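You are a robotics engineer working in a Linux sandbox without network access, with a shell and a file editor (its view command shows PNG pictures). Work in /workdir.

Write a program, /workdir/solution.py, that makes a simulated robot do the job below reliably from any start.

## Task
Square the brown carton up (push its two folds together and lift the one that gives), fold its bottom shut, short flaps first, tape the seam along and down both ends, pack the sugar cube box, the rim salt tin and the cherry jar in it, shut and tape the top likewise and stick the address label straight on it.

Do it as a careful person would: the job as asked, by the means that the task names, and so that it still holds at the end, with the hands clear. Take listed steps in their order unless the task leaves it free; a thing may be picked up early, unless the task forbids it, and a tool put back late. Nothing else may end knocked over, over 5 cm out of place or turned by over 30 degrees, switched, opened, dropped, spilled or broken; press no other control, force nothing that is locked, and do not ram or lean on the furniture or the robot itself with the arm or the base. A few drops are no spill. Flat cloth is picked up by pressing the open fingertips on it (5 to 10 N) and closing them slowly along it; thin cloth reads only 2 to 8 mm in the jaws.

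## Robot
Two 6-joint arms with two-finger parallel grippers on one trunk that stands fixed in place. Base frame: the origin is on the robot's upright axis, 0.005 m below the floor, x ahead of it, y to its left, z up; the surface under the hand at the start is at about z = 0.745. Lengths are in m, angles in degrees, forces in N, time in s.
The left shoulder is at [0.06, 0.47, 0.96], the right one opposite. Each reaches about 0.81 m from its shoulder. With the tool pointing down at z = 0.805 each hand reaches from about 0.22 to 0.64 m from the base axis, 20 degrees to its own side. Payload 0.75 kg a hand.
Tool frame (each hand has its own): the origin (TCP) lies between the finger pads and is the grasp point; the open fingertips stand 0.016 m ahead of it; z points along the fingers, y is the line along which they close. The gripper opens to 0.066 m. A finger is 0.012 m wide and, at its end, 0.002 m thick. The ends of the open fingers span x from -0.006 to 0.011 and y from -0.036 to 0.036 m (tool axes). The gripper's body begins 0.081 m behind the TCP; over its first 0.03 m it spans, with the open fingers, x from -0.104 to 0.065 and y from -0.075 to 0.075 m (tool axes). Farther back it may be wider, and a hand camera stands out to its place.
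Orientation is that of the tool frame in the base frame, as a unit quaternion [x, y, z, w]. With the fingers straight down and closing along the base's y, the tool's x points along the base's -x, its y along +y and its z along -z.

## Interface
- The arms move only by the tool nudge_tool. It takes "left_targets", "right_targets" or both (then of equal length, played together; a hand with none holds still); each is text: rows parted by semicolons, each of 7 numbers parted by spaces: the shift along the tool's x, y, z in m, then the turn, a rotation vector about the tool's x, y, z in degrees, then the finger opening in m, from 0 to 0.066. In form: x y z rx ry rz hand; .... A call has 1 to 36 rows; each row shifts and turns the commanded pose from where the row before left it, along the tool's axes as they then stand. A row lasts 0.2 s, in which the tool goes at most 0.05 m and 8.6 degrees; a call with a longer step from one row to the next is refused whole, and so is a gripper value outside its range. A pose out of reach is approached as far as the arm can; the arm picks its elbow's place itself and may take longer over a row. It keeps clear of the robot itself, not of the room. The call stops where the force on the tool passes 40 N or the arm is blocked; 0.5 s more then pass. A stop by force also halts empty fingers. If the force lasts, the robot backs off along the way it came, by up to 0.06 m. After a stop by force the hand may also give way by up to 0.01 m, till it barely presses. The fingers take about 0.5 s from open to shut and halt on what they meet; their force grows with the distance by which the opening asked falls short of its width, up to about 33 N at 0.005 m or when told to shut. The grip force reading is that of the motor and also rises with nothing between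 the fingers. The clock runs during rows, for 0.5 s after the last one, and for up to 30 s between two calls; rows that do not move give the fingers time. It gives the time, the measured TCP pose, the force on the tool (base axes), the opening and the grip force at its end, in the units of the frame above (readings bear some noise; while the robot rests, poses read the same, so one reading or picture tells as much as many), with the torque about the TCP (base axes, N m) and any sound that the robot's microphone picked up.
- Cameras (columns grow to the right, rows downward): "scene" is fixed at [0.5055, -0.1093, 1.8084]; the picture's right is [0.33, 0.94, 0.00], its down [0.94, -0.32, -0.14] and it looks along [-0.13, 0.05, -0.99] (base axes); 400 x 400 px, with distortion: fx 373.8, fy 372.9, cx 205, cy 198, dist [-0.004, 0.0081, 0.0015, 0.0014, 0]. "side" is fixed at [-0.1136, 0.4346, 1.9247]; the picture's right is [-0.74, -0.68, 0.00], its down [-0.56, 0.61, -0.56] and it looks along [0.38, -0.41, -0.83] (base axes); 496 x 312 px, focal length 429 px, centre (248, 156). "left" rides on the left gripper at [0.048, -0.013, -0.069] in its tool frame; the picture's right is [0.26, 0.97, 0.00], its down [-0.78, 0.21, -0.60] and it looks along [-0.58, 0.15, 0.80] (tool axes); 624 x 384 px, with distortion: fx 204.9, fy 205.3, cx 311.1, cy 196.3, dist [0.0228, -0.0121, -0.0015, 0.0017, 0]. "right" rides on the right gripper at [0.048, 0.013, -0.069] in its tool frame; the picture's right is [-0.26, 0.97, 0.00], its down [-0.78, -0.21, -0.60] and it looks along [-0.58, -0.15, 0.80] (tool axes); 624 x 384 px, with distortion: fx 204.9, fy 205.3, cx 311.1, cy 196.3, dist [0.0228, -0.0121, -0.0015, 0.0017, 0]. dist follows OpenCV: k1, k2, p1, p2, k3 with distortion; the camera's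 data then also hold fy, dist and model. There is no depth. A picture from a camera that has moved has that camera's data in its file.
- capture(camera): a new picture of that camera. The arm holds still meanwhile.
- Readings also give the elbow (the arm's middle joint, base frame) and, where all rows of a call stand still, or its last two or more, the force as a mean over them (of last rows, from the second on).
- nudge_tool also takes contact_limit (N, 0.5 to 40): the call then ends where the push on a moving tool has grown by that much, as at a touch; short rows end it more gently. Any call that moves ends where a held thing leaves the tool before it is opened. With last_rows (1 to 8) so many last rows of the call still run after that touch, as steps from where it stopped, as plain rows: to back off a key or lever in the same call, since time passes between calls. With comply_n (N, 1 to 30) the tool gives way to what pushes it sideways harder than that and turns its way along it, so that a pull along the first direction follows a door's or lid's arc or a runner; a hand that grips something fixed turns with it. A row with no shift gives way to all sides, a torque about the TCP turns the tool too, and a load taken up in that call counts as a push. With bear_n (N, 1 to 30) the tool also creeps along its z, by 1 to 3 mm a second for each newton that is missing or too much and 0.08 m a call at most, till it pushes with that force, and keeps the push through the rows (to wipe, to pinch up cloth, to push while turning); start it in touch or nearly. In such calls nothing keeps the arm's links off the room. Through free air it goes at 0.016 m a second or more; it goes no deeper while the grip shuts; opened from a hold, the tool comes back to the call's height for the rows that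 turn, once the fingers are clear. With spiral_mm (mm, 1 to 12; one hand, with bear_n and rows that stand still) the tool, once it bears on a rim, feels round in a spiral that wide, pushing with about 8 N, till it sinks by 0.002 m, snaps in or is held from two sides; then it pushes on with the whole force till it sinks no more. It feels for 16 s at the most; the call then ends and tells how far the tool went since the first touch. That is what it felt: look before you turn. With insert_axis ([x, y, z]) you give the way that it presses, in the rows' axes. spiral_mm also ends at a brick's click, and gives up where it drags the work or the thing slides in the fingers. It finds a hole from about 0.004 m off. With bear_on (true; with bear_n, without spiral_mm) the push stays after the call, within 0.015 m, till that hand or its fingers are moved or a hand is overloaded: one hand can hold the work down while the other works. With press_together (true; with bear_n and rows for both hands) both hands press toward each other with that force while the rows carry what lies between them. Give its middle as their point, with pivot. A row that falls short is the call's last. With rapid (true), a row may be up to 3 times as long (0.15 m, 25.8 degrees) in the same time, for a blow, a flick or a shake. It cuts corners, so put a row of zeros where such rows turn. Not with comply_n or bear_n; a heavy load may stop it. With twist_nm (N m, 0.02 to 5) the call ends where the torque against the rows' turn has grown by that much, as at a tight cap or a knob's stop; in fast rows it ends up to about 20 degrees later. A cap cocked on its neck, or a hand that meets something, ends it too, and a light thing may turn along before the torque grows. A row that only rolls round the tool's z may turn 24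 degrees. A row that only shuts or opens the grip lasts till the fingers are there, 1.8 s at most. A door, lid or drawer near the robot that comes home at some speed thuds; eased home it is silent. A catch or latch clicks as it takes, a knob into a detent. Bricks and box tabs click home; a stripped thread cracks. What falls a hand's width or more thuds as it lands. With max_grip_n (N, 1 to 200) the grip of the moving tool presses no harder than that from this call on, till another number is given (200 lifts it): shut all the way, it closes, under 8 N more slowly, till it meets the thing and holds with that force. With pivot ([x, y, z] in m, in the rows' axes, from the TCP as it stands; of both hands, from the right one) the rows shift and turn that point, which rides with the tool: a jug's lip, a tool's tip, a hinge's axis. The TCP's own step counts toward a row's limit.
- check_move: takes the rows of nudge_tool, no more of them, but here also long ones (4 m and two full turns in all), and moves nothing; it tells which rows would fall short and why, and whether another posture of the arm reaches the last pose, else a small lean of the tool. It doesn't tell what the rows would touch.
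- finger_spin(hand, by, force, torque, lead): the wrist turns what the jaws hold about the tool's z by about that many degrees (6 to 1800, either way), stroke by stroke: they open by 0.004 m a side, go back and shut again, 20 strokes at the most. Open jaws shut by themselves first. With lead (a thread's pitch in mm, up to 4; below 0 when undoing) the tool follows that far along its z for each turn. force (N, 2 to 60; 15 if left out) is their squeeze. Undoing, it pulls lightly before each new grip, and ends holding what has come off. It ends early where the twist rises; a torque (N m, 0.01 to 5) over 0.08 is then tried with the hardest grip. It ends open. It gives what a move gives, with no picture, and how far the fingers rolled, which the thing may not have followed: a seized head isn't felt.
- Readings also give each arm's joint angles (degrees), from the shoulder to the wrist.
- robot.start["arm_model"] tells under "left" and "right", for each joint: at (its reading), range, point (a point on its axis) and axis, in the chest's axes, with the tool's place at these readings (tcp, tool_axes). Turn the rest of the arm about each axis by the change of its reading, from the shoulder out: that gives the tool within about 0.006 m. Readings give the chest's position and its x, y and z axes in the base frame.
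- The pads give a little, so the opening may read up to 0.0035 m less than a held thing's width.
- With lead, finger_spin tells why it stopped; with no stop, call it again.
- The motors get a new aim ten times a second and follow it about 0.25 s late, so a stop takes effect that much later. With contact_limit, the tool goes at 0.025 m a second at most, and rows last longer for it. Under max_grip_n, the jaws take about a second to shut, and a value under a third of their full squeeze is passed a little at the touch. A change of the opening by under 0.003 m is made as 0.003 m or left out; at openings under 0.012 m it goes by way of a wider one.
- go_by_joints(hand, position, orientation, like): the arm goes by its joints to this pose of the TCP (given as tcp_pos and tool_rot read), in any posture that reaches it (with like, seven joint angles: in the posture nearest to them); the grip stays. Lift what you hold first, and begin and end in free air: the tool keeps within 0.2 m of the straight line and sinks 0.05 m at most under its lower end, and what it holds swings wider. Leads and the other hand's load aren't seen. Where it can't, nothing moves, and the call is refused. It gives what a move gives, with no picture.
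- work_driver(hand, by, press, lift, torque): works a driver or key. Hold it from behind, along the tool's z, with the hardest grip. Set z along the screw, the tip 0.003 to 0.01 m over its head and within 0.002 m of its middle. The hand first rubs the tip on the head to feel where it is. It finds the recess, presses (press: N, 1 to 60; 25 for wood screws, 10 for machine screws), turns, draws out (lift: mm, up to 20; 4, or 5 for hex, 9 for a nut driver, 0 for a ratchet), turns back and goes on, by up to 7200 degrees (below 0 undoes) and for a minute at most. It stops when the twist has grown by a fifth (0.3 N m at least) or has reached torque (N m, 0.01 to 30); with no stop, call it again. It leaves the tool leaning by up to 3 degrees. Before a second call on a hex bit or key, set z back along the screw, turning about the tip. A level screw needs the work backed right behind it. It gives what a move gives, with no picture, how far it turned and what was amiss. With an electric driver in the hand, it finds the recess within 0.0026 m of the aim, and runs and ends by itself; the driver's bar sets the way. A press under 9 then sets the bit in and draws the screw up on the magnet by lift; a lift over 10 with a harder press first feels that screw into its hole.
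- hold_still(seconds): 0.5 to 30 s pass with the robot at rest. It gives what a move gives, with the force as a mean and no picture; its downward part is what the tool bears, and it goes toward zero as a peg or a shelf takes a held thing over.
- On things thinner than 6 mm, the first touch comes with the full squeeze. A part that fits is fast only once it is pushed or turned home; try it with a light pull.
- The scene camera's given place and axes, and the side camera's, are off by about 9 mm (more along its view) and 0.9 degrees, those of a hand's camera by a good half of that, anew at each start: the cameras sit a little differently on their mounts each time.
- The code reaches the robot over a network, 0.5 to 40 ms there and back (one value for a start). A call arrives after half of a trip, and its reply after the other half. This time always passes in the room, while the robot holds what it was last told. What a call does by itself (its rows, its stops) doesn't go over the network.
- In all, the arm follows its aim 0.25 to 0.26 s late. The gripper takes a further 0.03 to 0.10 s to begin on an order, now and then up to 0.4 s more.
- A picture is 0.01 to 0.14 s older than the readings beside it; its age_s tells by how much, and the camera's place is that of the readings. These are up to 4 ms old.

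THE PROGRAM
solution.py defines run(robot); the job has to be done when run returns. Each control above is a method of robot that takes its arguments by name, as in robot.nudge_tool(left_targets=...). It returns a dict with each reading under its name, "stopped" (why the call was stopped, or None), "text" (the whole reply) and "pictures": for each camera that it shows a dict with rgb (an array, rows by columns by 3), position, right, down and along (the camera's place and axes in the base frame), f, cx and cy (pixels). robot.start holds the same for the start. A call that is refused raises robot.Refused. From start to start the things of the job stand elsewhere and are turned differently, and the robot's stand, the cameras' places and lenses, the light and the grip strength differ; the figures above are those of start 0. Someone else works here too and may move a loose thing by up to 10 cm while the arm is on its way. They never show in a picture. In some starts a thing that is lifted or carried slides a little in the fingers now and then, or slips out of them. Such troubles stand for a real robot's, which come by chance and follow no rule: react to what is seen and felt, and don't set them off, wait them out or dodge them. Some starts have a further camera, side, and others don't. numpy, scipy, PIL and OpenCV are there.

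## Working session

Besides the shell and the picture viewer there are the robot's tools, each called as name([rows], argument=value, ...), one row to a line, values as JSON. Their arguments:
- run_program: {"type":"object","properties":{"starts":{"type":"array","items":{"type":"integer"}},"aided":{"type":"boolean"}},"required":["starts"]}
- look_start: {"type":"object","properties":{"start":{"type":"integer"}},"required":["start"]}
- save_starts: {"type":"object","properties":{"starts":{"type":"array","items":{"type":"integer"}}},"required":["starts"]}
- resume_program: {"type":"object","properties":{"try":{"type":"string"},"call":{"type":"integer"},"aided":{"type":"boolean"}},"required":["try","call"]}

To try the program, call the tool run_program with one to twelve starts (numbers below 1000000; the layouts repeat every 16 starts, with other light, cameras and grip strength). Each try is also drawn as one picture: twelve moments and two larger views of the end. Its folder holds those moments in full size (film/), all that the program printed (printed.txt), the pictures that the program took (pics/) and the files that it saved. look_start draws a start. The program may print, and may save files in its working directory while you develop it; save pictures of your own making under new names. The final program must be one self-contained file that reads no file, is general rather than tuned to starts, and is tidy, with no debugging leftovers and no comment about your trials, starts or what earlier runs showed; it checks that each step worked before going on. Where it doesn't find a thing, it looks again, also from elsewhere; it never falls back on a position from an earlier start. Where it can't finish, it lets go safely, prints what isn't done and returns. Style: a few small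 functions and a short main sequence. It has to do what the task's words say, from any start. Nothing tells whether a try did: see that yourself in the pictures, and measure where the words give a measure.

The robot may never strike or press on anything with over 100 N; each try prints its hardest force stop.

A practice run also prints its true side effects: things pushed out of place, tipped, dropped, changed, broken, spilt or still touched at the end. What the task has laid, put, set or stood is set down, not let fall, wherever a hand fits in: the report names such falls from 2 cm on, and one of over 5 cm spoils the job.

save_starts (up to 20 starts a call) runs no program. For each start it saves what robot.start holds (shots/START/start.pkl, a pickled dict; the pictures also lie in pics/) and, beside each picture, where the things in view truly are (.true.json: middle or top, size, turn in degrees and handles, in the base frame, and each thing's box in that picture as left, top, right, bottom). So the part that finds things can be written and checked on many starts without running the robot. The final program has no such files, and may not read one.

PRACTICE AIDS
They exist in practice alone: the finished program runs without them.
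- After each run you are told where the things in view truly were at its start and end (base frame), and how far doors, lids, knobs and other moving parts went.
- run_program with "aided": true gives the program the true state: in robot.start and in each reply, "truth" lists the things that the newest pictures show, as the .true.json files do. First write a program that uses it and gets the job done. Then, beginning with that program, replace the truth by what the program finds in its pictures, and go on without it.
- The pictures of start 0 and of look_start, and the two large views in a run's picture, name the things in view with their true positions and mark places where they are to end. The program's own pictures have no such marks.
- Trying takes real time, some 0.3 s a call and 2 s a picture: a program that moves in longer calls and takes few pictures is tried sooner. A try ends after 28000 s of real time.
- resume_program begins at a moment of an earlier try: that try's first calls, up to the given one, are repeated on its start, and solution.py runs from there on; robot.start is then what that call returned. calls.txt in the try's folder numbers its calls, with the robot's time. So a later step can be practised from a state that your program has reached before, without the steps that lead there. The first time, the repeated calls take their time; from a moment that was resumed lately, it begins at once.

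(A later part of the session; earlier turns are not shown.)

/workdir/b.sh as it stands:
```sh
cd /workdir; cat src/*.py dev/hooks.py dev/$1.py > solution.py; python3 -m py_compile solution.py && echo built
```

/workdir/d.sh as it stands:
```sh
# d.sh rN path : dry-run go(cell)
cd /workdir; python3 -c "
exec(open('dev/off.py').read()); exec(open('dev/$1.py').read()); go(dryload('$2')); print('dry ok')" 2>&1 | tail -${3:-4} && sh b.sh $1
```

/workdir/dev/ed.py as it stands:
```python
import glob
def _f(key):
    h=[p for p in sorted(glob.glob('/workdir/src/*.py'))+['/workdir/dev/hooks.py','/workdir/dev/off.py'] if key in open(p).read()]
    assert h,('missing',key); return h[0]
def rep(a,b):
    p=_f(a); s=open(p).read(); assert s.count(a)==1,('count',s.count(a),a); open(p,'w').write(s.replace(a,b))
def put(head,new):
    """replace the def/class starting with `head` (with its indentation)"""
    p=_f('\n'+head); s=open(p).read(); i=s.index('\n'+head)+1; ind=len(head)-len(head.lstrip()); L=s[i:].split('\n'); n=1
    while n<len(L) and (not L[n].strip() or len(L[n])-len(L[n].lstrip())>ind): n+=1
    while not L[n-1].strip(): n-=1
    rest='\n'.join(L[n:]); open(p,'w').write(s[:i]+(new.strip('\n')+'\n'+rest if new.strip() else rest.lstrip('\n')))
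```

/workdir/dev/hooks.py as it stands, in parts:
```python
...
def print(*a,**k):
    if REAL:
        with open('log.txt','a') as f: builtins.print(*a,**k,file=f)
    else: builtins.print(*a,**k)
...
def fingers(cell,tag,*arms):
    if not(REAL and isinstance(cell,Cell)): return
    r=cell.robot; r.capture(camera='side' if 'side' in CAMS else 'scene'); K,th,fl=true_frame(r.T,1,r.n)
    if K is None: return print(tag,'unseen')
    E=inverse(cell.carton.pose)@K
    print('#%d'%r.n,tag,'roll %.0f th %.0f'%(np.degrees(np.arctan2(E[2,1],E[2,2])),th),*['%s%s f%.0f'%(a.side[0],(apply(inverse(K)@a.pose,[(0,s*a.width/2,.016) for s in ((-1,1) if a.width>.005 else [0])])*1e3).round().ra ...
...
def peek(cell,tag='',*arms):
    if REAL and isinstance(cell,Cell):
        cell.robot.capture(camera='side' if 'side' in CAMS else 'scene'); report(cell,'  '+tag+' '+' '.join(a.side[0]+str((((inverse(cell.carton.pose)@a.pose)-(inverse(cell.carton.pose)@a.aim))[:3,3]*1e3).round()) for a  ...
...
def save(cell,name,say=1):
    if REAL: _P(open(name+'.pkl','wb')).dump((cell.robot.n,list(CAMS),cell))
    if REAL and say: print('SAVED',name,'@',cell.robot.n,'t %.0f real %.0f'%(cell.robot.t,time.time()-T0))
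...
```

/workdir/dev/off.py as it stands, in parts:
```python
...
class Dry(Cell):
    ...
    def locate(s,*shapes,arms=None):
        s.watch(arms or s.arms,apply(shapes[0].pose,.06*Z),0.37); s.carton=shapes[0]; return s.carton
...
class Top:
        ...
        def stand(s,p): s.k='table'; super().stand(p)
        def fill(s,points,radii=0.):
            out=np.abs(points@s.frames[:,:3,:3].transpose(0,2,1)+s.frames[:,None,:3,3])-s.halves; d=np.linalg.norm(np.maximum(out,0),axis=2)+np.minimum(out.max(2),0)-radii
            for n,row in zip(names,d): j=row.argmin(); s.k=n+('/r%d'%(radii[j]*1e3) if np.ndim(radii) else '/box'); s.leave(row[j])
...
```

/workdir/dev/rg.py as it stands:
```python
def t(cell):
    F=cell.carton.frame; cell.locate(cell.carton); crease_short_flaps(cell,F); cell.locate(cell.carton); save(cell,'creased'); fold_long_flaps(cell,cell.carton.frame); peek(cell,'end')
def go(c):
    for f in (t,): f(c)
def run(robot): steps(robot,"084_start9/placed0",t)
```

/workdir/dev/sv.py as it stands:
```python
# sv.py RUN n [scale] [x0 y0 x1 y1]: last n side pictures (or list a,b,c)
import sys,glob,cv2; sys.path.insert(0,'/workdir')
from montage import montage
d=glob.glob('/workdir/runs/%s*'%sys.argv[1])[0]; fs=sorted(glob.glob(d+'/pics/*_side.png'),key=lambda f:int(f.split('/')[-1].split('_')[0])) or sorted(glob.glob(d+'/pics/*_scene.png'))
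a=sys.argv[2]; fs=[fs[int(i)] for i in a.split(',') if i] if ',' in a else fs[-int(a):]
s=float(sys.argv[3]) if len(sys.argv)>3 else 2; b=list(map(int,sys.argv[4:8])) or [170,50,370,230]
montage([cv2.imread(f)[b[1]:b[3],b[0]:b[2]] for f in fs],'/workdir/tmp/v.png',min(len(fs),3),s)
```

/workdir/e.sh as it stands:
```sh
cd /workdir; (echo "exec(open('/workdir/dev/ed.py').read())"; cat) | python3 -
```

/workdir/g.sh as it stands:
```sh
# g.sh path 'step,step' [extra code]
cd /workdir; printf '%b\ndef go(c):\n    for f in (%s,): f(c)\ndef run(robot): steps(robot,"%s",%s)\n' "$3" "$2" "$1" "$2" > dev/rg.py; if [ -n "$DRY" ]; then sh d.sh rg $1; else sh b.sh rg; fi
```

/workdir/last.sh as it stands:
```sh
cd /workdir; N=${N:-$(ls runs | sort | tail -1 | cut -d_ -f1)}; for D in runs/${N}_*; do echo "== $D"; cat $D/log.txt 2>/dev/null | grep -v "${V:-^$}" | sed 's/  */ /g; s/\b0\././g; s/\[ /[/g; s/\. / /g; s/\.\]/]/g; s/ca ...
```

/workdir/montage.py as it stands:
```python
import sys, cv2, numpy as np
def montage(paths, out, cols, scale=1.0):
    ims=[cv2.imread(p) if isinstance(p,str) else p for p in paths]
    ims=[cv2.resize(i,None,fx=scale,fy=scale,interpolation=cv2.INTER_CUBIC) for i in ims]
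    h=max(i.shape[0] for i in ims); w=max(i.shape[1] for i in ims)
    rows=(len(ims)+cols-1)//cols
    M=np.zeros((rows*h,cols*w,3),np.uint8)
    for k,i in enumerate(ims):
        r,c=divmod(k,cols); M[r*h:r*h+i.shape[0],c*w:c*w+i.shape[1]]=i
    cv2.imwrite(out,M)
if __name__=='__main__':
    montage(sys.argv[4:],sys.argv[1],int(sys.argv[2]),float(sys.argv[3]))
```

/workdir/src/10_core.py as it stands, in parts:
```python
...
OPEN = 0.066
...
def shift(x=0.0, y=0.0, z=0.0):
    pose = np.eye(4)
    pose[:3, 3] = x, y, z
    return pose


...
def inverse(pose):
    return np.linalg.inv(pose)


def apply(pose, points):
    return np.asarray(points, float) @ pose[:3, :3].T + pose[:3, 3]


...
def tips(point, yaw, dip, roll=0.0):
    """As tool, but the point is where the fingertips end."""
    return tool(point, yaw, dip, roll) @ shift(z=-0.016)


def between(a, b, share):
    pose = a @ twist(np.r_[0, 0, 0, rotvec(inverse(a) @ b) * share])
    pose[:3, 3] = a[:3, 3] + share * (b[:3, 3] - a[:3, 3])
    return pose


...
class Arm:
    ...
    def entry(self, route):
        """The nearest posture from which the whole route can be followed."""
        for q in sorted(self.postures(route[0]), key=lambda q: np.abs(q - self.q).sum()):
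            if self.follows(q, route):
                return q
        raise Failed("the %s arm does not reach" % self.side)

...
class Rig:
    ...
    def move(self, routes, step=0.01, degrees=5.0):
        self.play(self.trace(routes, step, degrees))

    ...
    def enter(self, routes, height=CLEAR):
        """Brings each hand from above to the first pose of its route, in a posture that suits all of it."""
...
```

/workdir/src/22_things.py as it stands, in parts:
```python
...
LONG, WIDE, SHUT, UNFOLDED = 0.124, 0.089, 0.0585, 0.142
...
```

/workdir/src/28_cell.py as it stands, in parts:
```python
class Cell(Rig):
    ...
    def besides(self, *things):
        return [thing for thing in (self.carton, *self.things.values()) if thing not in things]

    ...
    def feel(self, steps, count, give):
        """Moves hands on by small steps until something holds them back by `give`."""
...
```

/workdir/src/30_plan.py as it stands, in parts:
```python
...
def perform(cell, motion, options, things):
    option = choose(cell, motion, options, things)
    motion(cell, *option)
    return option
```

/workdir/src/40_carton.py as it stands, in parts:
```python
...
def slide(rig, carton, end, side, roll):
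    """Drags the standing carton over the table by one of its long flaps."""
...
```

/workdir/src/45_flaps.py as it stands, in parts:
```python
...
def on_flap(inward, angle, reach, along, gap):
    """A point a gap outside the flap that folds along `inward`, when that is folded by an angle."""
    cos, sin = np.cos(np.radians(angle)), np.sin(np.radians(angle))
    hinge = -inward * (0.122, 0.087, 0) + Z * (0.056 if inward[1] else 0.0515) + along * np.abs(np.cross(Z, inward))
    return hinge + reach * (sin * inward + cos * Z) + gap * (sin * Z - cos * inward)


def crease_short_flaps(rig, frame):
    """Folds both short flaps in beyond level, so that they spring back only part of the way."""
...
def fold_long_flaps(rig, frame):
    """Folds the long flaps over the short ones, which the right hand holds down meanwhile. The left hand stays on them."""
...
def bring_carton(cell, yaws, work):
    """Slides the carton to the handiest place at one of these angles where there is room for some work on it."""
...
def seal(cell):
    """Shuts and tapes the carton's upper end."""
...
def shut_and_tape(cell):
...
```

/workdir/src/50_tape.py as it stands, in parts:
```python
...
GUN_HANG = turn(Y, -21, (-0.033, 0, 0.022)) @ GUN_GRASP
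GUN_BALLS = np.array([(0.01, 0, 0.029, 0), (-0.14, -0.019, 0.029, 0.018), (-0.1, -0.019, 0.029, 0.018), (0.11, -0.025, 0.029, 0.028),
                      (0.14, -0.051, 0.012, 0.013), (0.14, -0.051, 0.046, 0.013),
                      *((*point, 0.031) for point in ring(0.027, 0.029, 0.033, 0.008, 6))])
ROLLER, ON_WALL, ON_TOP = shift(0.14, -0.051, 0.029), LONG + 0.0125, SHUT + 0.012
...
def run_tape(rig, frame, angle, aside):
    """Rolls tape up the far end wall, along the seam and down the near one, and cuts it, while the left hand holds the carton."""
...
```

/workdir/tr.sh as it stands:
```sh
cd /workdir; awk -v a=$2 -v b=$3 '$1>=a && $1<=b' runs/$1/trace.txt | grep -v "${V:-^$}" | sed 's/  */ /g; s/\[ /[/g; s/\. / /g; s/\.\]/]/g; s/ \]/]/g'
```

resume_program(try="084_start9", call=180, aided=true)

```text
start 9: the program ran to its end; ended at 315 s after 27 calls; force stops 1, the hardest at 40 N; side effects: gift carton back bottom is still touched; gift carton left bottom is still touched; gift carton front bottom is still touched; picture: runs/086_start9/film.png
truly, at the start (base frame, m): brown carton middle [0.25, -0.17, 0.741], turned -92.0 degrees; sugar cube box middle [0.351, 0.035, 0.756], turned -36.0 degrees; brown carton inside top [0.201, -0.169, 0.828], turned -92.0 degrees; rim salt tin middle [0.323, 0.247, 0.756], turned 69.0 degrees; cherry jar middle [0.349, 0.159, 0.769], turned 45.0 degrees; address label middle [0.489, 0.055, 0.814], turned -91.0 degrees; label feeder middle [0.515, 0.055, 0.777], turned -91.0 degrees; brown carton left top flap middle [0.346, -0.138, 0.748], turned to 0.0 degrees (shut 90.0, open 0.0); brown carton left wall middle [0.251, -0.135, 0.748], turned to 2.0 degrees (shut 90.0, open 0.0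); brown carton front top flap middle [0.349, -0.173, 0.741], turned to 0.0 degrees (shut 90.0, open 0.0); brown carton left bottom flap middle [0.156, -0.133, 0.748], turned to 0.0 degrees (shut 90.0, open 0.0); brown carton back top flap middle [0.344, -0.343, 0.751], turned to 0.0 degrees (shut 90.0, open 0.0); brown carton back wall middle [0.245, -0.34, 0.751], turned to 178.0 degrees (shut 90.0, open 0.0); brown carton front bottom flap middle [0.151, -0.168, 0.741], turned to 0.0 degrees (shut 90.0, open 0.0); brown carton back bottom flap middle [0.147, -0.337, 0.751], turned to 0.0 degrees (shut 90.0, open 0.0)
truly, at the end (base frame, m): brown carton middle [0.331, -0.301, 0.881], turned 20.0 degrees; sugar cube box middle [0.351, 0.035, 0.756], turned -36.0 degrees; brown carton inside top [0.301, -0.22, 0.931], turned 20.0 degrees; rim salt tin middle [0.323, 0.247, 0.756], turned 69.0 degrees; cherry jar middle [0.349, 0.159, 0.769], turned 45.0 degrees; address label middle [0.489, 0.055, 0.814], turned -91.0 degrees; brown carton right bottom flap middle [0.48, -0.182, 0.976], turned to 7.2 degrees (shut 90.0, open 0.0); brown carton back bottom flap middle [0.409, -0.145, 0.981], turned to -5.2 degrees (shut 90.0, open 0.0); brown carton right wall middle [0.485, -0.184, 0.881], turned to 41.2 degrees (shut 90.0, open 0.0); brown carton left bottom flap middle [0.264, -0.271, 0.975], turned to 12.0 degrees (shut 90.0, open 0.0); brown carton back wall middle [0.41, -0.148, 0.882], turned to 138.8 degrees (shut 90.0, open 0.0); brown carton front bottom flap middle [0.335, -0.314, 0.977], turned to -16.6 degrees (shut 90.0, open 0.0); brown carton left wall middle [0.256, -0.265, 0.881], turned to 41.2 degrees (shut 90.0, open 0.0); brown carton right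 top flap middle [0.484, -0.183, 0.786], turned to -0.2 degrees (shut 90.0, open 0.0); brown carton back top flap middle [0.41, -0.148, 0.783], turned to 0.9 degrees (shut 90.0, open 0.0); brown carton left top flap middle [0.256, -0.264, 0.786], turned to 0.0 degrees (shut 90.0, open 0.0)
truly, parts that move: brown carton left top flap turns from 90 (shut) to 0 (open) degrees: 0 at the start, 0 to 0 on the way, 0 at the end; brown carton left wall turns from 90 (shut) to 0 (open) degrees: 2 at the start, 2 to 79.9 on the way, 41.2 at the end; brown carton front top flap turns from 90 (shut) to 0 (open) degrees: 0 at the start, -0.3 to 0.3 on the way, -0.3 at the end; brown carton left bottom flap turns from 90 (shut) to 0 (open) degrees: 0 at the start, 0 to 21.2 on the way, 12 at the end; brown carton back top flap turns from 90 (shut) to 0 (open) degrees: 0 at the start, -1.2 to 1.1 on the way, 0.9 at the end; brown carton back wall turns from 90 (shut) to 0 (open) degrees: 178 at the start, 100.1 to 178 on the way, 138.8 at the end; brown carton front bottom flap turns from 90 (shut) to 0 (open) degrees: 0 at the start, -35.2 to 0 on the way, -16.6 at the end; brown carton back bottom flap turns from 90 (shut) to 0 (open) degrees: 0 at the start, -15.9 to 0 on the way, -5.2 at the end
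```

```bash
cd /workdir && sh last.sh
```

```text
== runs/086_start9
#189 LOC (.412 -.192 -41) moved (.004 -.001 -2) skew 9 hits [189] err [-1 -4 ] yaw -1.2 roll -0 tilt .0 th 80 fl 0 0 0 0 | 0 ? 0 0
#195 crease l[- -1 -1] r[2 - -6] err [-6 -24 ] yaw 8.9 roll -0 tilt .0 th 80 fl 1 1 0 0 | 0 0 ? 0
#197 crease l[-1 -3 -2] r[4 -1 -6] err [-2 -33 ] yaw 13.0 roll -0 tilt .0 th 79 fl 6 7 0 0 | 0 0 ? 0
#199 crease l[-3 -5 ] r[7 -1 -4] err [-2 -16 ] yaw 24.3 roll -0 tilt -.0 th 67 fl 7 10 0 -1 | 0 0 ? 0
#201 crease l[-8 -15 2] r[12 -1 4] err [-3 -12 ] yaw 32.8 roll 0 tilt .0 th 51 fl 13 14 -6 -7 | 0 0 0 ?
#203 crease l[-12 -28 14] r[22 -2 20] err [-2 -17 ] yaw 37.9 roll 0 tilt .0 th 37 fl 21 19 -16 -14 | 0 0 0 ?
 #204 nudge_tool stopped in row 8 (right hand): the force on the tool passed its limit at 40 N (the readings are from after the stop); the commanded pose is now the measured one 
FAILED a move was cut short ['t', 'crease_short_flaps', 'move', 'play', 'play']
#207 err [-10 -52 1] yaw 61.6 roll 1 tilt -.1 th 41 fl 12 7 -16 -5 | 0 0 ? 0
SAVED fail @ 207 t 315 real 41
```

```bash
cd /workdir && cat > tmp/x.txt <<'E'
def t(cell):
    F=cell.carton.frame; l,r=cell.arms; l.grip=r.grip=.05
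    st=[(0,.022),(0,0),(10,0),(20,0),(30,0),(45,0),(60,0)]
    R={}
    for arm,d,dip in ((l,X,62),(r,-X,90)):
        for s in (1,-1):
            R[arm]=[F@tips(on_flap(d,a,.066,-.006*d[0],g+.002),0,dip,90*s)@shift(y=-.025*s*d[0]) for a,g in st]
            k=apply(inverse(F)@R[arm][1],[(0,.025,.016),(0,-.025,.016)])
            if np.abs(k[:,0]).max()>.135: R[arm]=[p@shift(y=.05*s*d[0]) for p in R[arm]]
            try: arm.entry(R[arm]); print(arm.side,s,apply(inverse(F)@R[arm][1],[(0,.025,.016),(0,-.025,.016)])); break
            except Failed: pass
    cell.enter(R)
    for i in range(1,len(st)): cell.move({a:R[a][i:i+1] for a in R},step=.006); peek(cell,'c%d'%st[i][0],l,r)
E
DRY=1 sh g.sh 084_start9/placed0 't' "$(cat tmp/x.txt)"
```

```text
    raise Failed("the %s arm does not reach" % self.side)
Failed: the left arm does not reach
right 1 [[0.124 0.006 0.118]
 [0.074 0.006 0.118]]
built
```

```bash
cd /workdir && sed -i 's/(l,X,62)/(l,X,42)/' tmp/x.txt; DRY=1 sh g.sh 084_start9/placed0 't' "$(cat tmp/x.txt)"
```

```text
 [-0.124 -0.006  0.118]]
right 1 [[0.124 0.006 0.118]
 [0.074 0.006 0.118]]
dry ok
built
```

resume_program(try="084_start9", call=180, aided=true)

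```text
start 9: the program ran to its end; ended at 308 s after 16 calls; force stops 0; side effects: gift carton left bottom is still touched; gift carton right bottom is still touched; picture: runs/087_start9/film.png
truly, at the start (base frame, m): brown carton middle [0.25, -0.17, 0.741], turned -92.0 degrees; sugar cube box middle [0.351, 0.035, 0.756], turned -36.0 degrees; brown carton inside top [0.201, -0.169, 0.828], turned -92.0 degrees; rim salt tin middle [0.323, 0.247, 0.756], turned 69.0 degrees; cherry jar middle [0.349, 0.159, 0.769], turned 45.0 degrees; address label middle [0.489, 0.055, 0.814], turned -91.0 degrees; label feeder middle [0.515, 0.055, 0.777], turned -91.0 degrees; brown carton left top flap middle [0.346, -0.138, 0.748], turned to 0.0 degrees (shut 90.0, open 0.0); brown carton left wall middle [0.251, -0.135, 0.748], turned to 2.0 degrees (shut 90.0, open 0.0); brown carton front top flap middle [0.349, -0.173, 0.741], turned to 0.0 degrees (shut 90.0, open 0.0); brown carton left bottom flap middle [0.156, -0.133, 0.748], turned to 0.0 degrees (shut 90.0, open 0.0); brown carton back top flap middle [0.344, -0.343, 0.751], turned to 0.0 degrees (shut 90.0, open 0.0); brown carton back wall middle [0.245, -0.34, 0.751], turned to 178.0 degrees (shut 90.0, open 0.0); brown carton front bottom flap middle [0.151, -0.168, 0.741], turned to 0.0 degrees (shut 90.0, open 0.0); brown carton back bottom flap middle [0.147, -0.337, 0.751], turned to 0.0 degrees (shut 90.0, open 0.0)
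truly, at the end (base frame, m): brown carton middle [0.34, -0.267, 0.881], turned -38.0 degrees; sugar cube box middle [0.351, 0.035, 0.756], turned -36.0 degrees; brown carton inside top [0.393, -0.199, 0.93], turned -38.0 degrees; rim salt tin middle [0.323, 0.247, 0.756], turned 69.0 degrees; cherry jar middle [0.349, 0.159, 0.769], turned 45.0 degrees; address label middle [0.489, 0.055, 0.814], turned -91.0 degrees; brown carton right bottom flap middle [0.464, -0.253, 0.958], turned to 54.1 degrees (shut 90.0, open 0.0); brown carton left bottom flap middle [0.327, -0.148, 0.956], turned to 56.5 degrees (shut 90.0, open 0.0); brown carton back bottom flap middle [0.451, -0.134, 0.979], turned to 0.0 degrees (shut 90.0, open 0.0); brown carton front bottom flap middle [0.339, -0.267, 0.979], turned to -0.1 degrees (shut 90.0, open 0.0); brown carton right wall middle [0.491, -0.275, 0.881], turned to 88.0 degrees (shut 90.0, open 0.0); brown carton back wall middle [0.451, -0.134, 0.881], turned to 92.0 degrees (shut 90.0, open 0.0); brown carton left wall middle [0.3, -0.125, 0.881], turned to 88.0 degrees (shut 90.0, open 0.0); brown carton right top flap middle [0.491, -0.276, 0.786], turned to -0.0 degrees (shut 90.0, open 0.0); brown carton back top flap middle [0.451, -0.134, 0.782], turned to 1.0 degrees (shut 90.0, open 0.0); brown carton left top flap middle [0.3, -0.125, 0.786], turned to 0.0 degrees (shut 90.0, open 0.0)
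truly, parts that move: brown carton left top flap turns from 90 (shut) to 0 (open) degrees: 0 at the start, 0 to 0 on the way, 0 at the end; brown carton left wall turns from 90 (shut) to 0 (open) degrees: 2 at the start, 2 to 88 on the way, 88 at the end; brown carton front top flap turns from 90 (shut) to 0 (open) degrees: 0 at the start, 0 to 0.2 on the way, 0.2 at the end; brown carton left bottom flap turns from 90 (shut) to 0 (open) degrees: 0 at the start, 0 to 56.5 on the way, 56.5 at the end; brown carton back top flap turns from 90 (shut) to 0 (open) degrees: 0 at the start, 0 to 1 on the way, 1 at the end; brown carton back wall turns from 90 (shut) to 0 (open) degrees: 178 at the start, 92 to 178 on the way, 92 at the end; brown carton front bottom flap turns from 90 (shut) to 0 (open) degrees: 0 at the start, -0.1 to 0 on the way, -0.1 at the end; brown carton back bottom flap turns from 90 (shut) to 0 (open) degrees: 0 at the start, 0 to 0 on the way, 0 at the end
```

```bash
cd /workdir && sh last.sh
```

```text
== runs/087_start9
left 1 [[-.091 -.006 .155]
 [-.124 -.006 .118]]
right 1 [[.124 .006 .118]
 [.074 .006 .118]]
#186 c0 l[-1 -1 ] r[2 - -6] err [-3 -7 1] yaw -3.3 roll 0 tilt .0 th 80 fl 3 2 0 0 | 0 0 ? 0
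#188 c10 l[-2 -4 ] r[5 - -5] err [-2 -16 ] yaw .4 roll -0 tilt -.0 th 84 fl 9 7 0 0 | 0 0 ? 0
#190 c20 l[-4 -5 2] r[9 -2 -5] err [-1 -18 ] yaw .6 roll -0 tilt -.0 th 87 fl 17 13 0 0 | 0 0 ? 0
#192 c30 l[-3 -5 3] r[10 -2 -2] err [-3 -18 ] yaw .8 roll -0 tilt .0 th 88 fl 28 20 0 0 | 0 0 ? 0
#194 c45 l[-3 -5 4] r[8 -2 -] err [-3 -18 ] yaw .6 roll -0 tilt -.0 th 88 fl 41 37 0 0 | 0 0 ? 0
#196 c60 l[-3 -5 5] r[6 -1 1] err [-3 -18 ] yaw .6 roll -0 tilt -.0 th 88 fl 56 54 0 0 | 0 0 ? 1
SAVED t196 @ 196 t 308 real 27
```

```bash
cd /workdir && sh e.sh <<'E'
put("def crease_short_flaps(", '''def crease_short_flaps(rig, frame, fold, roll):
    """Folds both short flaps in by an angle and lets them spring back. With a roll, the right hand pushes with a pad."""
    left, right = rig.arms
    left.grip, right.grip = 0.0, 0.05 if roll else 0.0
    stages = [(0, 0.022), *((angle, 0) for angle in (*range(0, fold, 10), fold, fold, *range(fold, fold // 3, -12)))]

    def right_tips(angle, gap):
        side = 0.002 if roll else np.interp(angle, (0, 90), (0.012, 0.003))
        return tips(on_flap(-X, angle, np.interp(angle, (0, 60), (0.068, 0.061)), 0, gap + side), 0, 90, roll)

    routes = {left: [frame @ tips(on_flap(X, angle, 0.064, 0, gap + 0.003), 0, np.interp(angle, (0, 70), (15, 55))) for angle, gap in stages],
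              right: [frame @ shift(-right.grip / 2) @ right_tips(*stage) for stage in stages]}
    rig.enter(routes)
    rig.move({arm: route[:fold // 10 + 3] for arm, route in routes.items()}, step=0.008)
    peek(rig, "crease", *rig.arms)
    rig.move({arm: route[fold // 10 + 3:] for arm, route in routes.items()}, step=0.008)
    rig.move({left: [shift(z=0.01) @ left.aim @ shift(z=-0.06)], right: [shift(z=0.07) @ right.aim]}, step=0.02)
''')
put("def slide(", '''def slide(rig, carton, end, dip):
    """Slides the standing carton over the table, held by its end walls."""
    left, right = rig.arms
    route = [between(carton.pose, end, share) for share in np.linspace(0, 1, 5)]
    rig.stand(apply(end, carton.corners * 0.6))
    rig.fill(np.vstack([apply(pose, carton.points) for pose in route[1:]]))

    def holds(frames, gap):
        return {left: [frame @ tips((-LONG - gap, 0, 0.03), 0, dip) for frame in frames],
                right: [frame @ tips((LONG + gap + 0.006, 0, 0.03), 0, 112) for frame in frames]}

    carry(rig, holds, [pose @ carton.stance for pose in route])
''')
rep('''    left.grip, right.grip = 0.0, OPEN
    rig.enter(holds(frames, 0.024))
    rig.move(holds(frames[:1], 0.005))
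    rig.feel({left: 0.001 * frames[0][:3, 0], right: -0.001 * frames[0][:3, 0]}, 12, 0.0065)
    gap = (right.aim - holds(frames[:1], 0)[right][0])[:3, 3] @ frames[0][:3, 0]
    fingers(rig, "gap %.4f" % gap, *rig.arms)
    rig.move(holds(frames[1:], gap), step=0.007, degrees=4)
    fingers(rig, "carried", *rig.arms)
    rig.move(holds(frames[-1:], 0.028), step=0.007)
''','''    carry(rig, holds, frames)
''')
rep('''def roll_over(''','''def carry(rig, holds, frames):
    """Presses the carton between the hands and takes it through some frames. `holds` gives the hands' routes at a gap from it."""
    left, right = rig.arms
    along = frames[0][:3, 0]
    left.grip, right.grip = 0.0, OPEN
    rig.enter(holds(frames, 0.024))
    rig.move(holds(frames[:1], 0.007))
    rig.feel({left: 0.001 * along, right: -0.001 * along}, 15, 0.006)
    gap = (right.aim - holds(frames[:1], 0)[right][0])[:3, 3] @ along
    fingers(rig, "gap %.4f" % gap, *rig.arms)
    rig.move(holds(frames[1:], gap), step=0.007, degrees=4)
    fingers(rig, "carried", *rig.arms)
    rig.move(holds(frames[-1:], 0.028), step=0.007)


def roll_over(''')
rep("itertools.product([carton], [end], (-1, 1), (0, 180))","itertools.product([carton], [end], (15, 35))")
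put("def seal(", '''def seal(cell):
    """Shuts and tapes the carton's upper end."""
    def close(rig, carton):
        fold_long_flaps(rig, carton.frame)
        rig.right.load = GUN_LOAD
        run_tape(rig, carton.frame, 106, 50)

    for fold, rolls in ((30, (90, -90)), (110, [0])):
        perform(cell, crease_short_flaps, itertools.product([cell.carton.frame], [fold], rolls), cell.besides(cell.carton))
        cell.locate(cell.carton)
    bring_carton(cell, (-42, -52, -32, -62), close)
    save(cell, "placed%d" % (cell.carton.ends[0] < 0.1))
    shut_and_tape(cell)
''')
rep('''    crease_short_flaps(cell, carton.frame)
    fold_long_flaps(cell''','''    fold_long_flaps(cell''')
rep("    right.load = 0.42, np.c_[apply(inverse(GUN_HANG), GUN_BALLS[:, :3]), GUN_BALLS[:, 3]]\n    rig.move","    right.load = GUN_LOAD\n    rig.move")
rep("ROLLER, ON_WALL, ON_TOP =","GUN_LOAD = 0.42, np.c_[apply(inverse(GUN_HANG), GUN_BALLS[:, :3]), GUN_BALLS[:, 3]]\nROLLER, ON_WALL, ON_TOP =")
E
DRY=1 sh g.sh 084_start9/stand_on_end163 'seal,turn_upright'
```

```text
crease_short_flaps 0s [(0.400 -0.186 -73) 30 -90] ; crease_short_flaps 0s [(0.400 -0.186 -73) 110 0] ; work_on_the_carton 0s [(0.380 -0.180 -42)] ; slide 0s [(0.400 -0.186 -73) (0.380 -0.180 -42) 15] ; run_tape 0s [(0.380 -0.180 -42) 118 50] ; work_on_the_carton 8s [(0.360 -0.230 -72)] joint=12; slide 0s [(0.380 -0.180 -42) (0.360 -0.230 -72) 15] ; roll_over 0s [(0.360 -0.230 -72) (0.360 -0.230 -72) [0 -0.027] 180 0.02] box/r15=11; dry ok
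built
```

resume_program(try="084_start9", call=163, aided=true)

```text
start 9: the program ran to its end; ended at 300 s after 25 calls; force stops 1, the hardest at 40 N; side effects: gift carton left bottom is still touched; gift carton right bottom is still touched; gift carton front bottom is still touched; picture: runs/088_start9/film.png
truly, at the start (base frame, m): brown carton middle [0.25, -0.17, 0.741], turned -92.0 degrees; sugar cube box middle [0.351, 0.035, 0.756], turned -36.0 degrees; brown carton inside top [0.201, -0.169, 0.828], turned -92.0 degrees; rim salt tin middle [0.323, 0.247, 0.756], turned 69.0 degrees; cherry jar middle [0.349, 0.159, 0.769], turned 45.0 degrees; address label middle [0.489, 0.055, 0.814], turned -91.0 degrees; label feeder middle [0.515, 0.055, 0.777], turned -91.0 degrees; brown carton left top flap middle [0.346, -0.138, 0.748], turned to 0.0 degrees (shut 90.0, open 0.0); brown carton left wall middle [0.251, -0.135, 0.748], turned to 2.0 degrees (shut 90.0, open 0.0); brown carton front top flap middle [0.349, -0.173, 0.741], turned to 0.0 degrees (shut 90.0, open 0.0); brown carton left bottom flap middle [0.156, -0.133, 0.748], turned to 0.0 degrees (shut 90.0, open 0.0); brown carton back top flap middle [0.344, -0.343, 0.751], turned to 0.0 degrees (shut 90.0, open 0.0); brown carton back wall middle [0.245, -0.34, 0.751], turned to 178.0 degrees (shut 90.0, open 0.0); brown carton front bottom flap middle [0.151, -0.168, 0.741], turned to 0.0 degrees (shut 90.0, open 0.0); brown carton back bottom flap middle [0.147, -0.337, 0.751], turned to 0.0 degrees (shut 90.0, open 0.0)
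truly, at the end (base frame, m): brown carton middle [0.29, -0.184, 0.881], turned -15.0 degrees; sugar cube box middle [0.351, 0.035, 0.756], turned -36.0 degrees; brown carton inside top [0.313, -0.101, 0.93], turned -15.0 degrees; rim salt tin middle [0.323, 0.247, 0.756], turned 69.0 degrees; cherry jar middle [0.349, 0.159, 0.769], turned 45.0 degrees; address label middle [0.489, 0.055, 0.814], turned -91.0 degrees; brown carton left bottom flap middle [0.259, -0.137, 0.976], turned to 3.4 degrees (shut 90.0, open 0.0); brown carton right bottom flap middle [0.488, -0.186, 0.973], turned to 21.5 degrees (shut 90.0, open 0.0); brown carton front bottom flap middle [0.288, -0.191, 0.979], turned to -10.0 degrees (shut 90.0, open 0.0); brown carton left wall middle [0.258, -0.135, 0.881], turned to 24.7 degrees (shut 90.0, open 0.0); brown carton back bottom flap middle [0.463, -0.138, 0.977], turned to -19.6 degrees (shut 90.0, open 0.0); brown carton back wall middle [0.459, -0.152, 0.881], turned to 155.3 degrees (shut 90.0, open 0.0); brown carton right wall middle [0.491, -0.201, 0.881], turned to 24.7 degrees (shut 90.0, open 0.0); brown carton left top flap middle [0.258, -0.136, 0.786], turned to 0.0 degrees (shut 90.0, open 0.0); brown carton front top flap middle [0.29, -0.186, 0.782], turned to -1.5 degrees (shut 90.0, open 0.0); brown carton right top flap middle [0.491, -0.202, 0.786], turned to -0.0 degrees (shut 90.0, open 0.0)
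truly, parts that move: brown carton left top flap turns from 90 (shut) to 0 (open) degrees: 0 at the start, 0 to 0 on the way, 0 at the end; brown carton left wall turns from 90 (shut) to 0 (open) degrees: 2 at the start, 2 to 90.1 on the way, 24.7 at the end; brown carton front top flap turns from 90 (shut) to 0 (open) degrees: 0 at the start, -1.5 to 0.3 on the way, -1.5 at the end; brown carton left bottom flap turns from 90 (shut) to 0 (open) degrees: 0 at the start, 0 to 5.2 on the way, 3.4 at the end; brown carton back top flap turns from 90 (shut) to 0 (open) degrees: 0 at the start, -0.3 to 0.2 on the way, -0.2 at the end; brown carton back wall turns from 90 (shut) to 0 (open) degrees: 178 at the start, 89.9 to 178 on the way, 155.3 at the end; brown carton front bottom flap turns from 90 (shut) to 0 (open) degrees: 0 at the start, -10 to 0 on the way, -10 at the end; brown carton back bottom flap turns from 90 (shut) to 0 (open) degrees: 0 at the start, -19.7 to 0 on the way, -19.6 at the end
```

```bash
cd /workdir && sh last.sh
```

```text
== runs/088_start9
 plan crease_short_flaps 0s room 15 [(.400 -.186 -73) 30 -90]
#169 crease l[1 -1 1] r[5 2 -3] err [-10 -39 ] yaw 22.9 roll 0 tilt -.0 th 50 fl 5 7 -1 -4 | 0 0 ? 0
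#180 LOC (.356 -.163 -48) moved (-.035 -.035 24) skew 17 hits [114] err [4 -9 ] yaw -1.2 roll 0 tilt .0 th 67 fl 1 1 -1 -1 | 0 0 0 0
 plan crease_short_flaps 0s room 11 [(.356 -.163 -48) 110 0]
 #185 nudge_tool stopped in row 24 (right hand): the force on the tool passed its limit at 40 N (the readings are from after the stop); the commanded pose is now the measured one 
FAILED a move was cut short ['seal', 'perform', 'crease_short_flaps', 'move', 'play', 'play']
#188 err [17 10 ] yaw 33.3 roll -0 tilt .0 th 25 fl 3 21 -10 -19 | 0 0 -1 ?
SAVED fail @ 188 t 300 real 113
```

```bash
cd /workdir && sh e.sh <<'E'
rep("left.grip, right.grip = 0.0, 0.05 if roll else 0.0","left.grip, right.grip = OPEN, 0.05 if roll else 0.0")
E
DRY=1 sh g.sh 084_start9/stand_on_end163 'seal,turn_upright' | cut -c1-100
```

```text
crease_short_flaps 0s [(0.400 -0.186 -73) 30 -90] ; crease_short_flaps 0s [(0.400 -0.186 -73) 110 0]
built
```

resume_program(try="084_start9", call=163, aided=true)

```text
start 9: the program ran to its end; ended at 376 s after 73 calls; force stops 1, the hardest at 40 N; side effects: gift carton back bottom is still touched; gift carton right bottom is still touched; gift carton left bottom is still touched; picture: runs/089_start9/film.png
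truly, at the start (base frame, m): brown carton middle [0.25, -0.17, 0.741], turned -92.0 degrees; sugar cube box middle [0.351, 0.035, 0.756], turned -36.0 degrees; brown carton inside top [0.201, -0.169, 0.828], turned -92.0 degrees; rim salt tin middle [0.323, 0.247, 0.756], turned 69.0 degrees; cherry jar middle [0.349, 0.159, 0.769], turned 45.0 degrees; address label middle [0.489, 0.055, 0.814], turned -91.0 degrees; label feeder middle [0.515, 0.055, 0.777], turned -91.0 degrees; brown carton left top flap middle [0.346, -0.138, 0.748], turned to 0.0 degrees (shut 90.0, open 0.0); brown carton left wall middle [0.251, -0.135, 0.748], turned to 2.0 degrees (shut 90.0, open 0.0); brown carton front top flap middle [0.349, -0.173, 0.741], turned to 0.0 degrees (shut 90.0, open 0.0); brown carton left bottom flap middle [0.156, -0.133, 0.748], turned to 0.0 degrees (shut 90.0, open 0.0); brown carton back top flap middle [0.344, -0.343, 0.751], turned to 0.0 degrees (shut 90.0, open 0.0); brown carton back wall middle [0.245, -0.34, 0.751], turned to 178.0 degrees (shut 90.0, open 0.0); brown carton front bottom flap middle [0.151, -0.168, 0.741], turned to 0.0 degrees (shut 90.0, open 0.0); brown carton back bottom flap middle [0.147, -0.337, 0.751], turned to 0.0 degrees (shut 90.0, open 0.0)
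truly, at the end (base frame, m): brown carton middle [0.328, -0.24, 0.881], turned -40.0 degrees; sugar cube box middle [0.351, 0.035, 0.756], turned -36.0 degrees; brown carton inside top [0.384, -0.174, 0.93], turned -40.0 degrees; rim salt tin middle [0.323, 0.247, 0.756], turned 69.0 degrees; cherry jar middle [0.349, 0.159, 0.769], turned 45.0 degrees; address label middle [0.489, 0.055, 0.814], turned -91.0 degrees; brown carton right bottom flap middle [0.452, -0.228, 0.951], turned to 64.1 degrees (shut 90.0, open 0.0); brown carton back bottom flap middle [0.445, -0.112, 0.979], turned to -0.0 degrees (shut 90.0, open 0.0); brown carton left bottom flap middle [0.322, -0.124, 0.952], turned to 63.5 degrees (shut 90.0, open 0.0); brown carton back wall middle [0.445, -0.112, 0.881], turned to 92.5 degrees (shut 90.0, open 0.0); brown carton right wall middle [0.48, -0.254, 0.881], turned to 87.5 degrees (shut 90.0, open 0.0); brown carton front bottom flap middle [0.328, -0.241, 0.979], turned to -1.4 degrees (shut 90.0, open 0.0); brown carton left wall middle [0.294, -0.098, 0.881], turned to 87.5 degrees (shut 90.0, open 0.0); brown carton back top flap middle [0.444, -0.113, 0.782], turned to 2.4 degrees (shut 90.0, open 0.0); brown carton right top flap middle [0.48, -0.255, 0.786], turned to -0.0 degrees (shut 90.0, open 0.0); brown carton front top flap middle [0.327, -0.242, 0.782], turned to -2.1 degrees (shut 90.0, open 0.0)
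truly, parts that move: brown carton left top flap turns from 90 (shut) to 0 (open) degrees: 0 at the start, 0 to 0 on the way, 0 at the end; brown carton left wall turns from 90 (shut) to 0 (open) degrees: 2 at the start, 2 to 87.7 on the way, 87.5 at the end; brown carton front top flap turns from 90 (shut) to 0 (open) degrees: 0 at the start, -2.4 to 0.7 on the way, -2.1 at the end; brown carton left bottom flap turns from 90 (shut) to 0 (open) degrees: 0 at the start, 0 to 105.8 on the way, 63.5 at the end; brown carton back top flap turns from 90 (shut) to 0 (open) degrees: 0 at the start, -0.1 to 3.4 on the way, 2.4 at the end; brown carton back wall turns from 90 (shut) to 0 (open) degrees: 178 at the start, 92.3 to 178 on the way, 92.5 at the end; brown carton front bottom flap turns from 90 (shut) to 0 (open) degrees: 0 at the start, -1.5 to 0 on the way, -1.4 at the end; brown carton back bottom flap turns from 90 (shut) to 0 (open) degrees: 0 at the start, -1.5 to 0.3 on the way, -0 at the end
```

```bash
cd /workdir && sh last.sh
```

```text
== runs/089_start9
 plan crease_short_flaps 0s room 15 [(.400 -.186 -73) 30 -90]
#169 crease l[1 - 2] r[6 2 -1] err [1 -3 ] yaw 3.8 roll -0 tilt -.0 th 86 fl 29 26 0 0 | 0 0 ? 0
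#180 LOC (.400 -.183 -69) moved (-.003 .001 4) skew 4 hits [181] err [1 -4 ] yaw .5 roll 0 tilt -.0 th 86 fl 11 10 0 0 | 0 0 0 ?
 plan crease_short_flaps 0s room 3 [(.400 -.183 -69) 110 0]
#186 crease l[2 -1 9] r[2 2 ] err [ 1 ] yaw 3.6 roll 0 tilt .0 th 88 fl 105 110 -1 -1 | 0 0 0 0
#197 LOC (.403 -.181 -66) moved (-.000 .004 3) skew 2 hits [191] err [- -3 ] yaw .5 roll 0 tilt -.0 th 88 fl 54 57 -1 -1 | 0 0 0 ?
 plan work_on_the_carton 0s room 15 [(.380 -.180 -42)]
 plan slide 0s room 15 [(.403 -.181 -66) (.380 -.180 -42) 15]
#211 gap -.0010 roll -0 th 87 l[-126 3 28] f23 r[131 -39 25 135 26 24] f17 lag 7
#213 carried roll 0 th 86 l[-125 4 28] f17 r[131 -40 27 135 25 28] f18 lag 6
#223 LOC (.384 -.179 -39) moved (.002 .004 3) skew 3 hits [194] err [-1 -2 ] yaw .2 roll 0 tilt .0 th 86 fl 54 57 -1 -1 | 0 ? 0 0
SAVED placed0 @ 223 t 358 real 110
#229 pinch .0026 l[1  -3] err [-1 -4 ] yaw .5 roll -0 tilt .0 th 87 fl 54 57 -1 0 | 0 ? 0 0
 #233 nudge_tool stopped in row 19 (right hand): the force on the tool passed its limit at 40 N (the readings are from after the stop); the commanded pose is now the measured one 
FAILED a move was cut short ['seal', 'shut_and_tape', 'fold_long_flaps', 'move', 'play', 'play']
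#235 err [1 4 ] yaw -.9 roll 0 tilt .0 th 88 fl 63 64 -1 0 | 0 0 -2 2
SAVED fail @ 235 t 376 real 133
```

```bash
cd /workdir && sh tr.sh 089_start9 229 235 | cut -c1-200; grep -l "62" old/dev/e*.py; grep -n "wedge" -r old/src old/dev/*.py | cut -c1-260 | head; python3 dev/sv.py 089_start9 1 3 150 40 400 240; ls runs/089_start9/film | tail -4
```

```text
230 rise r[224 -321 1097] e[2.2 1.8 -6.8] f[0 -4 5] w65.5
231 swing r[425 -196 1076] e[1.3 1.2 -2.9] f[-8 -11 -3] w65.5
232 enter r[425 -196 1076] e[1.3 1.2 -2.9] f[-8 -10 -4] w65.5
234 fold_long_fl l[365 -40 997] e[8.4 4.6 -2.6] f[-1 0 -1] w2.6 r[435 -186 958] e[0.2 -0.7 -0.3] f[-1 -2 -3] w62.2
old/dev/e1.py
old/dev/e15.py
old/dev/e18.py
old/dev/e2.py
old/dev/e26.py
old/dev/e31.py
old/dev/e18.py:17:    save(rig,'wedge',K=K)
08_336s.png
09_356s.png
10_358s.png
11_376s.png
```

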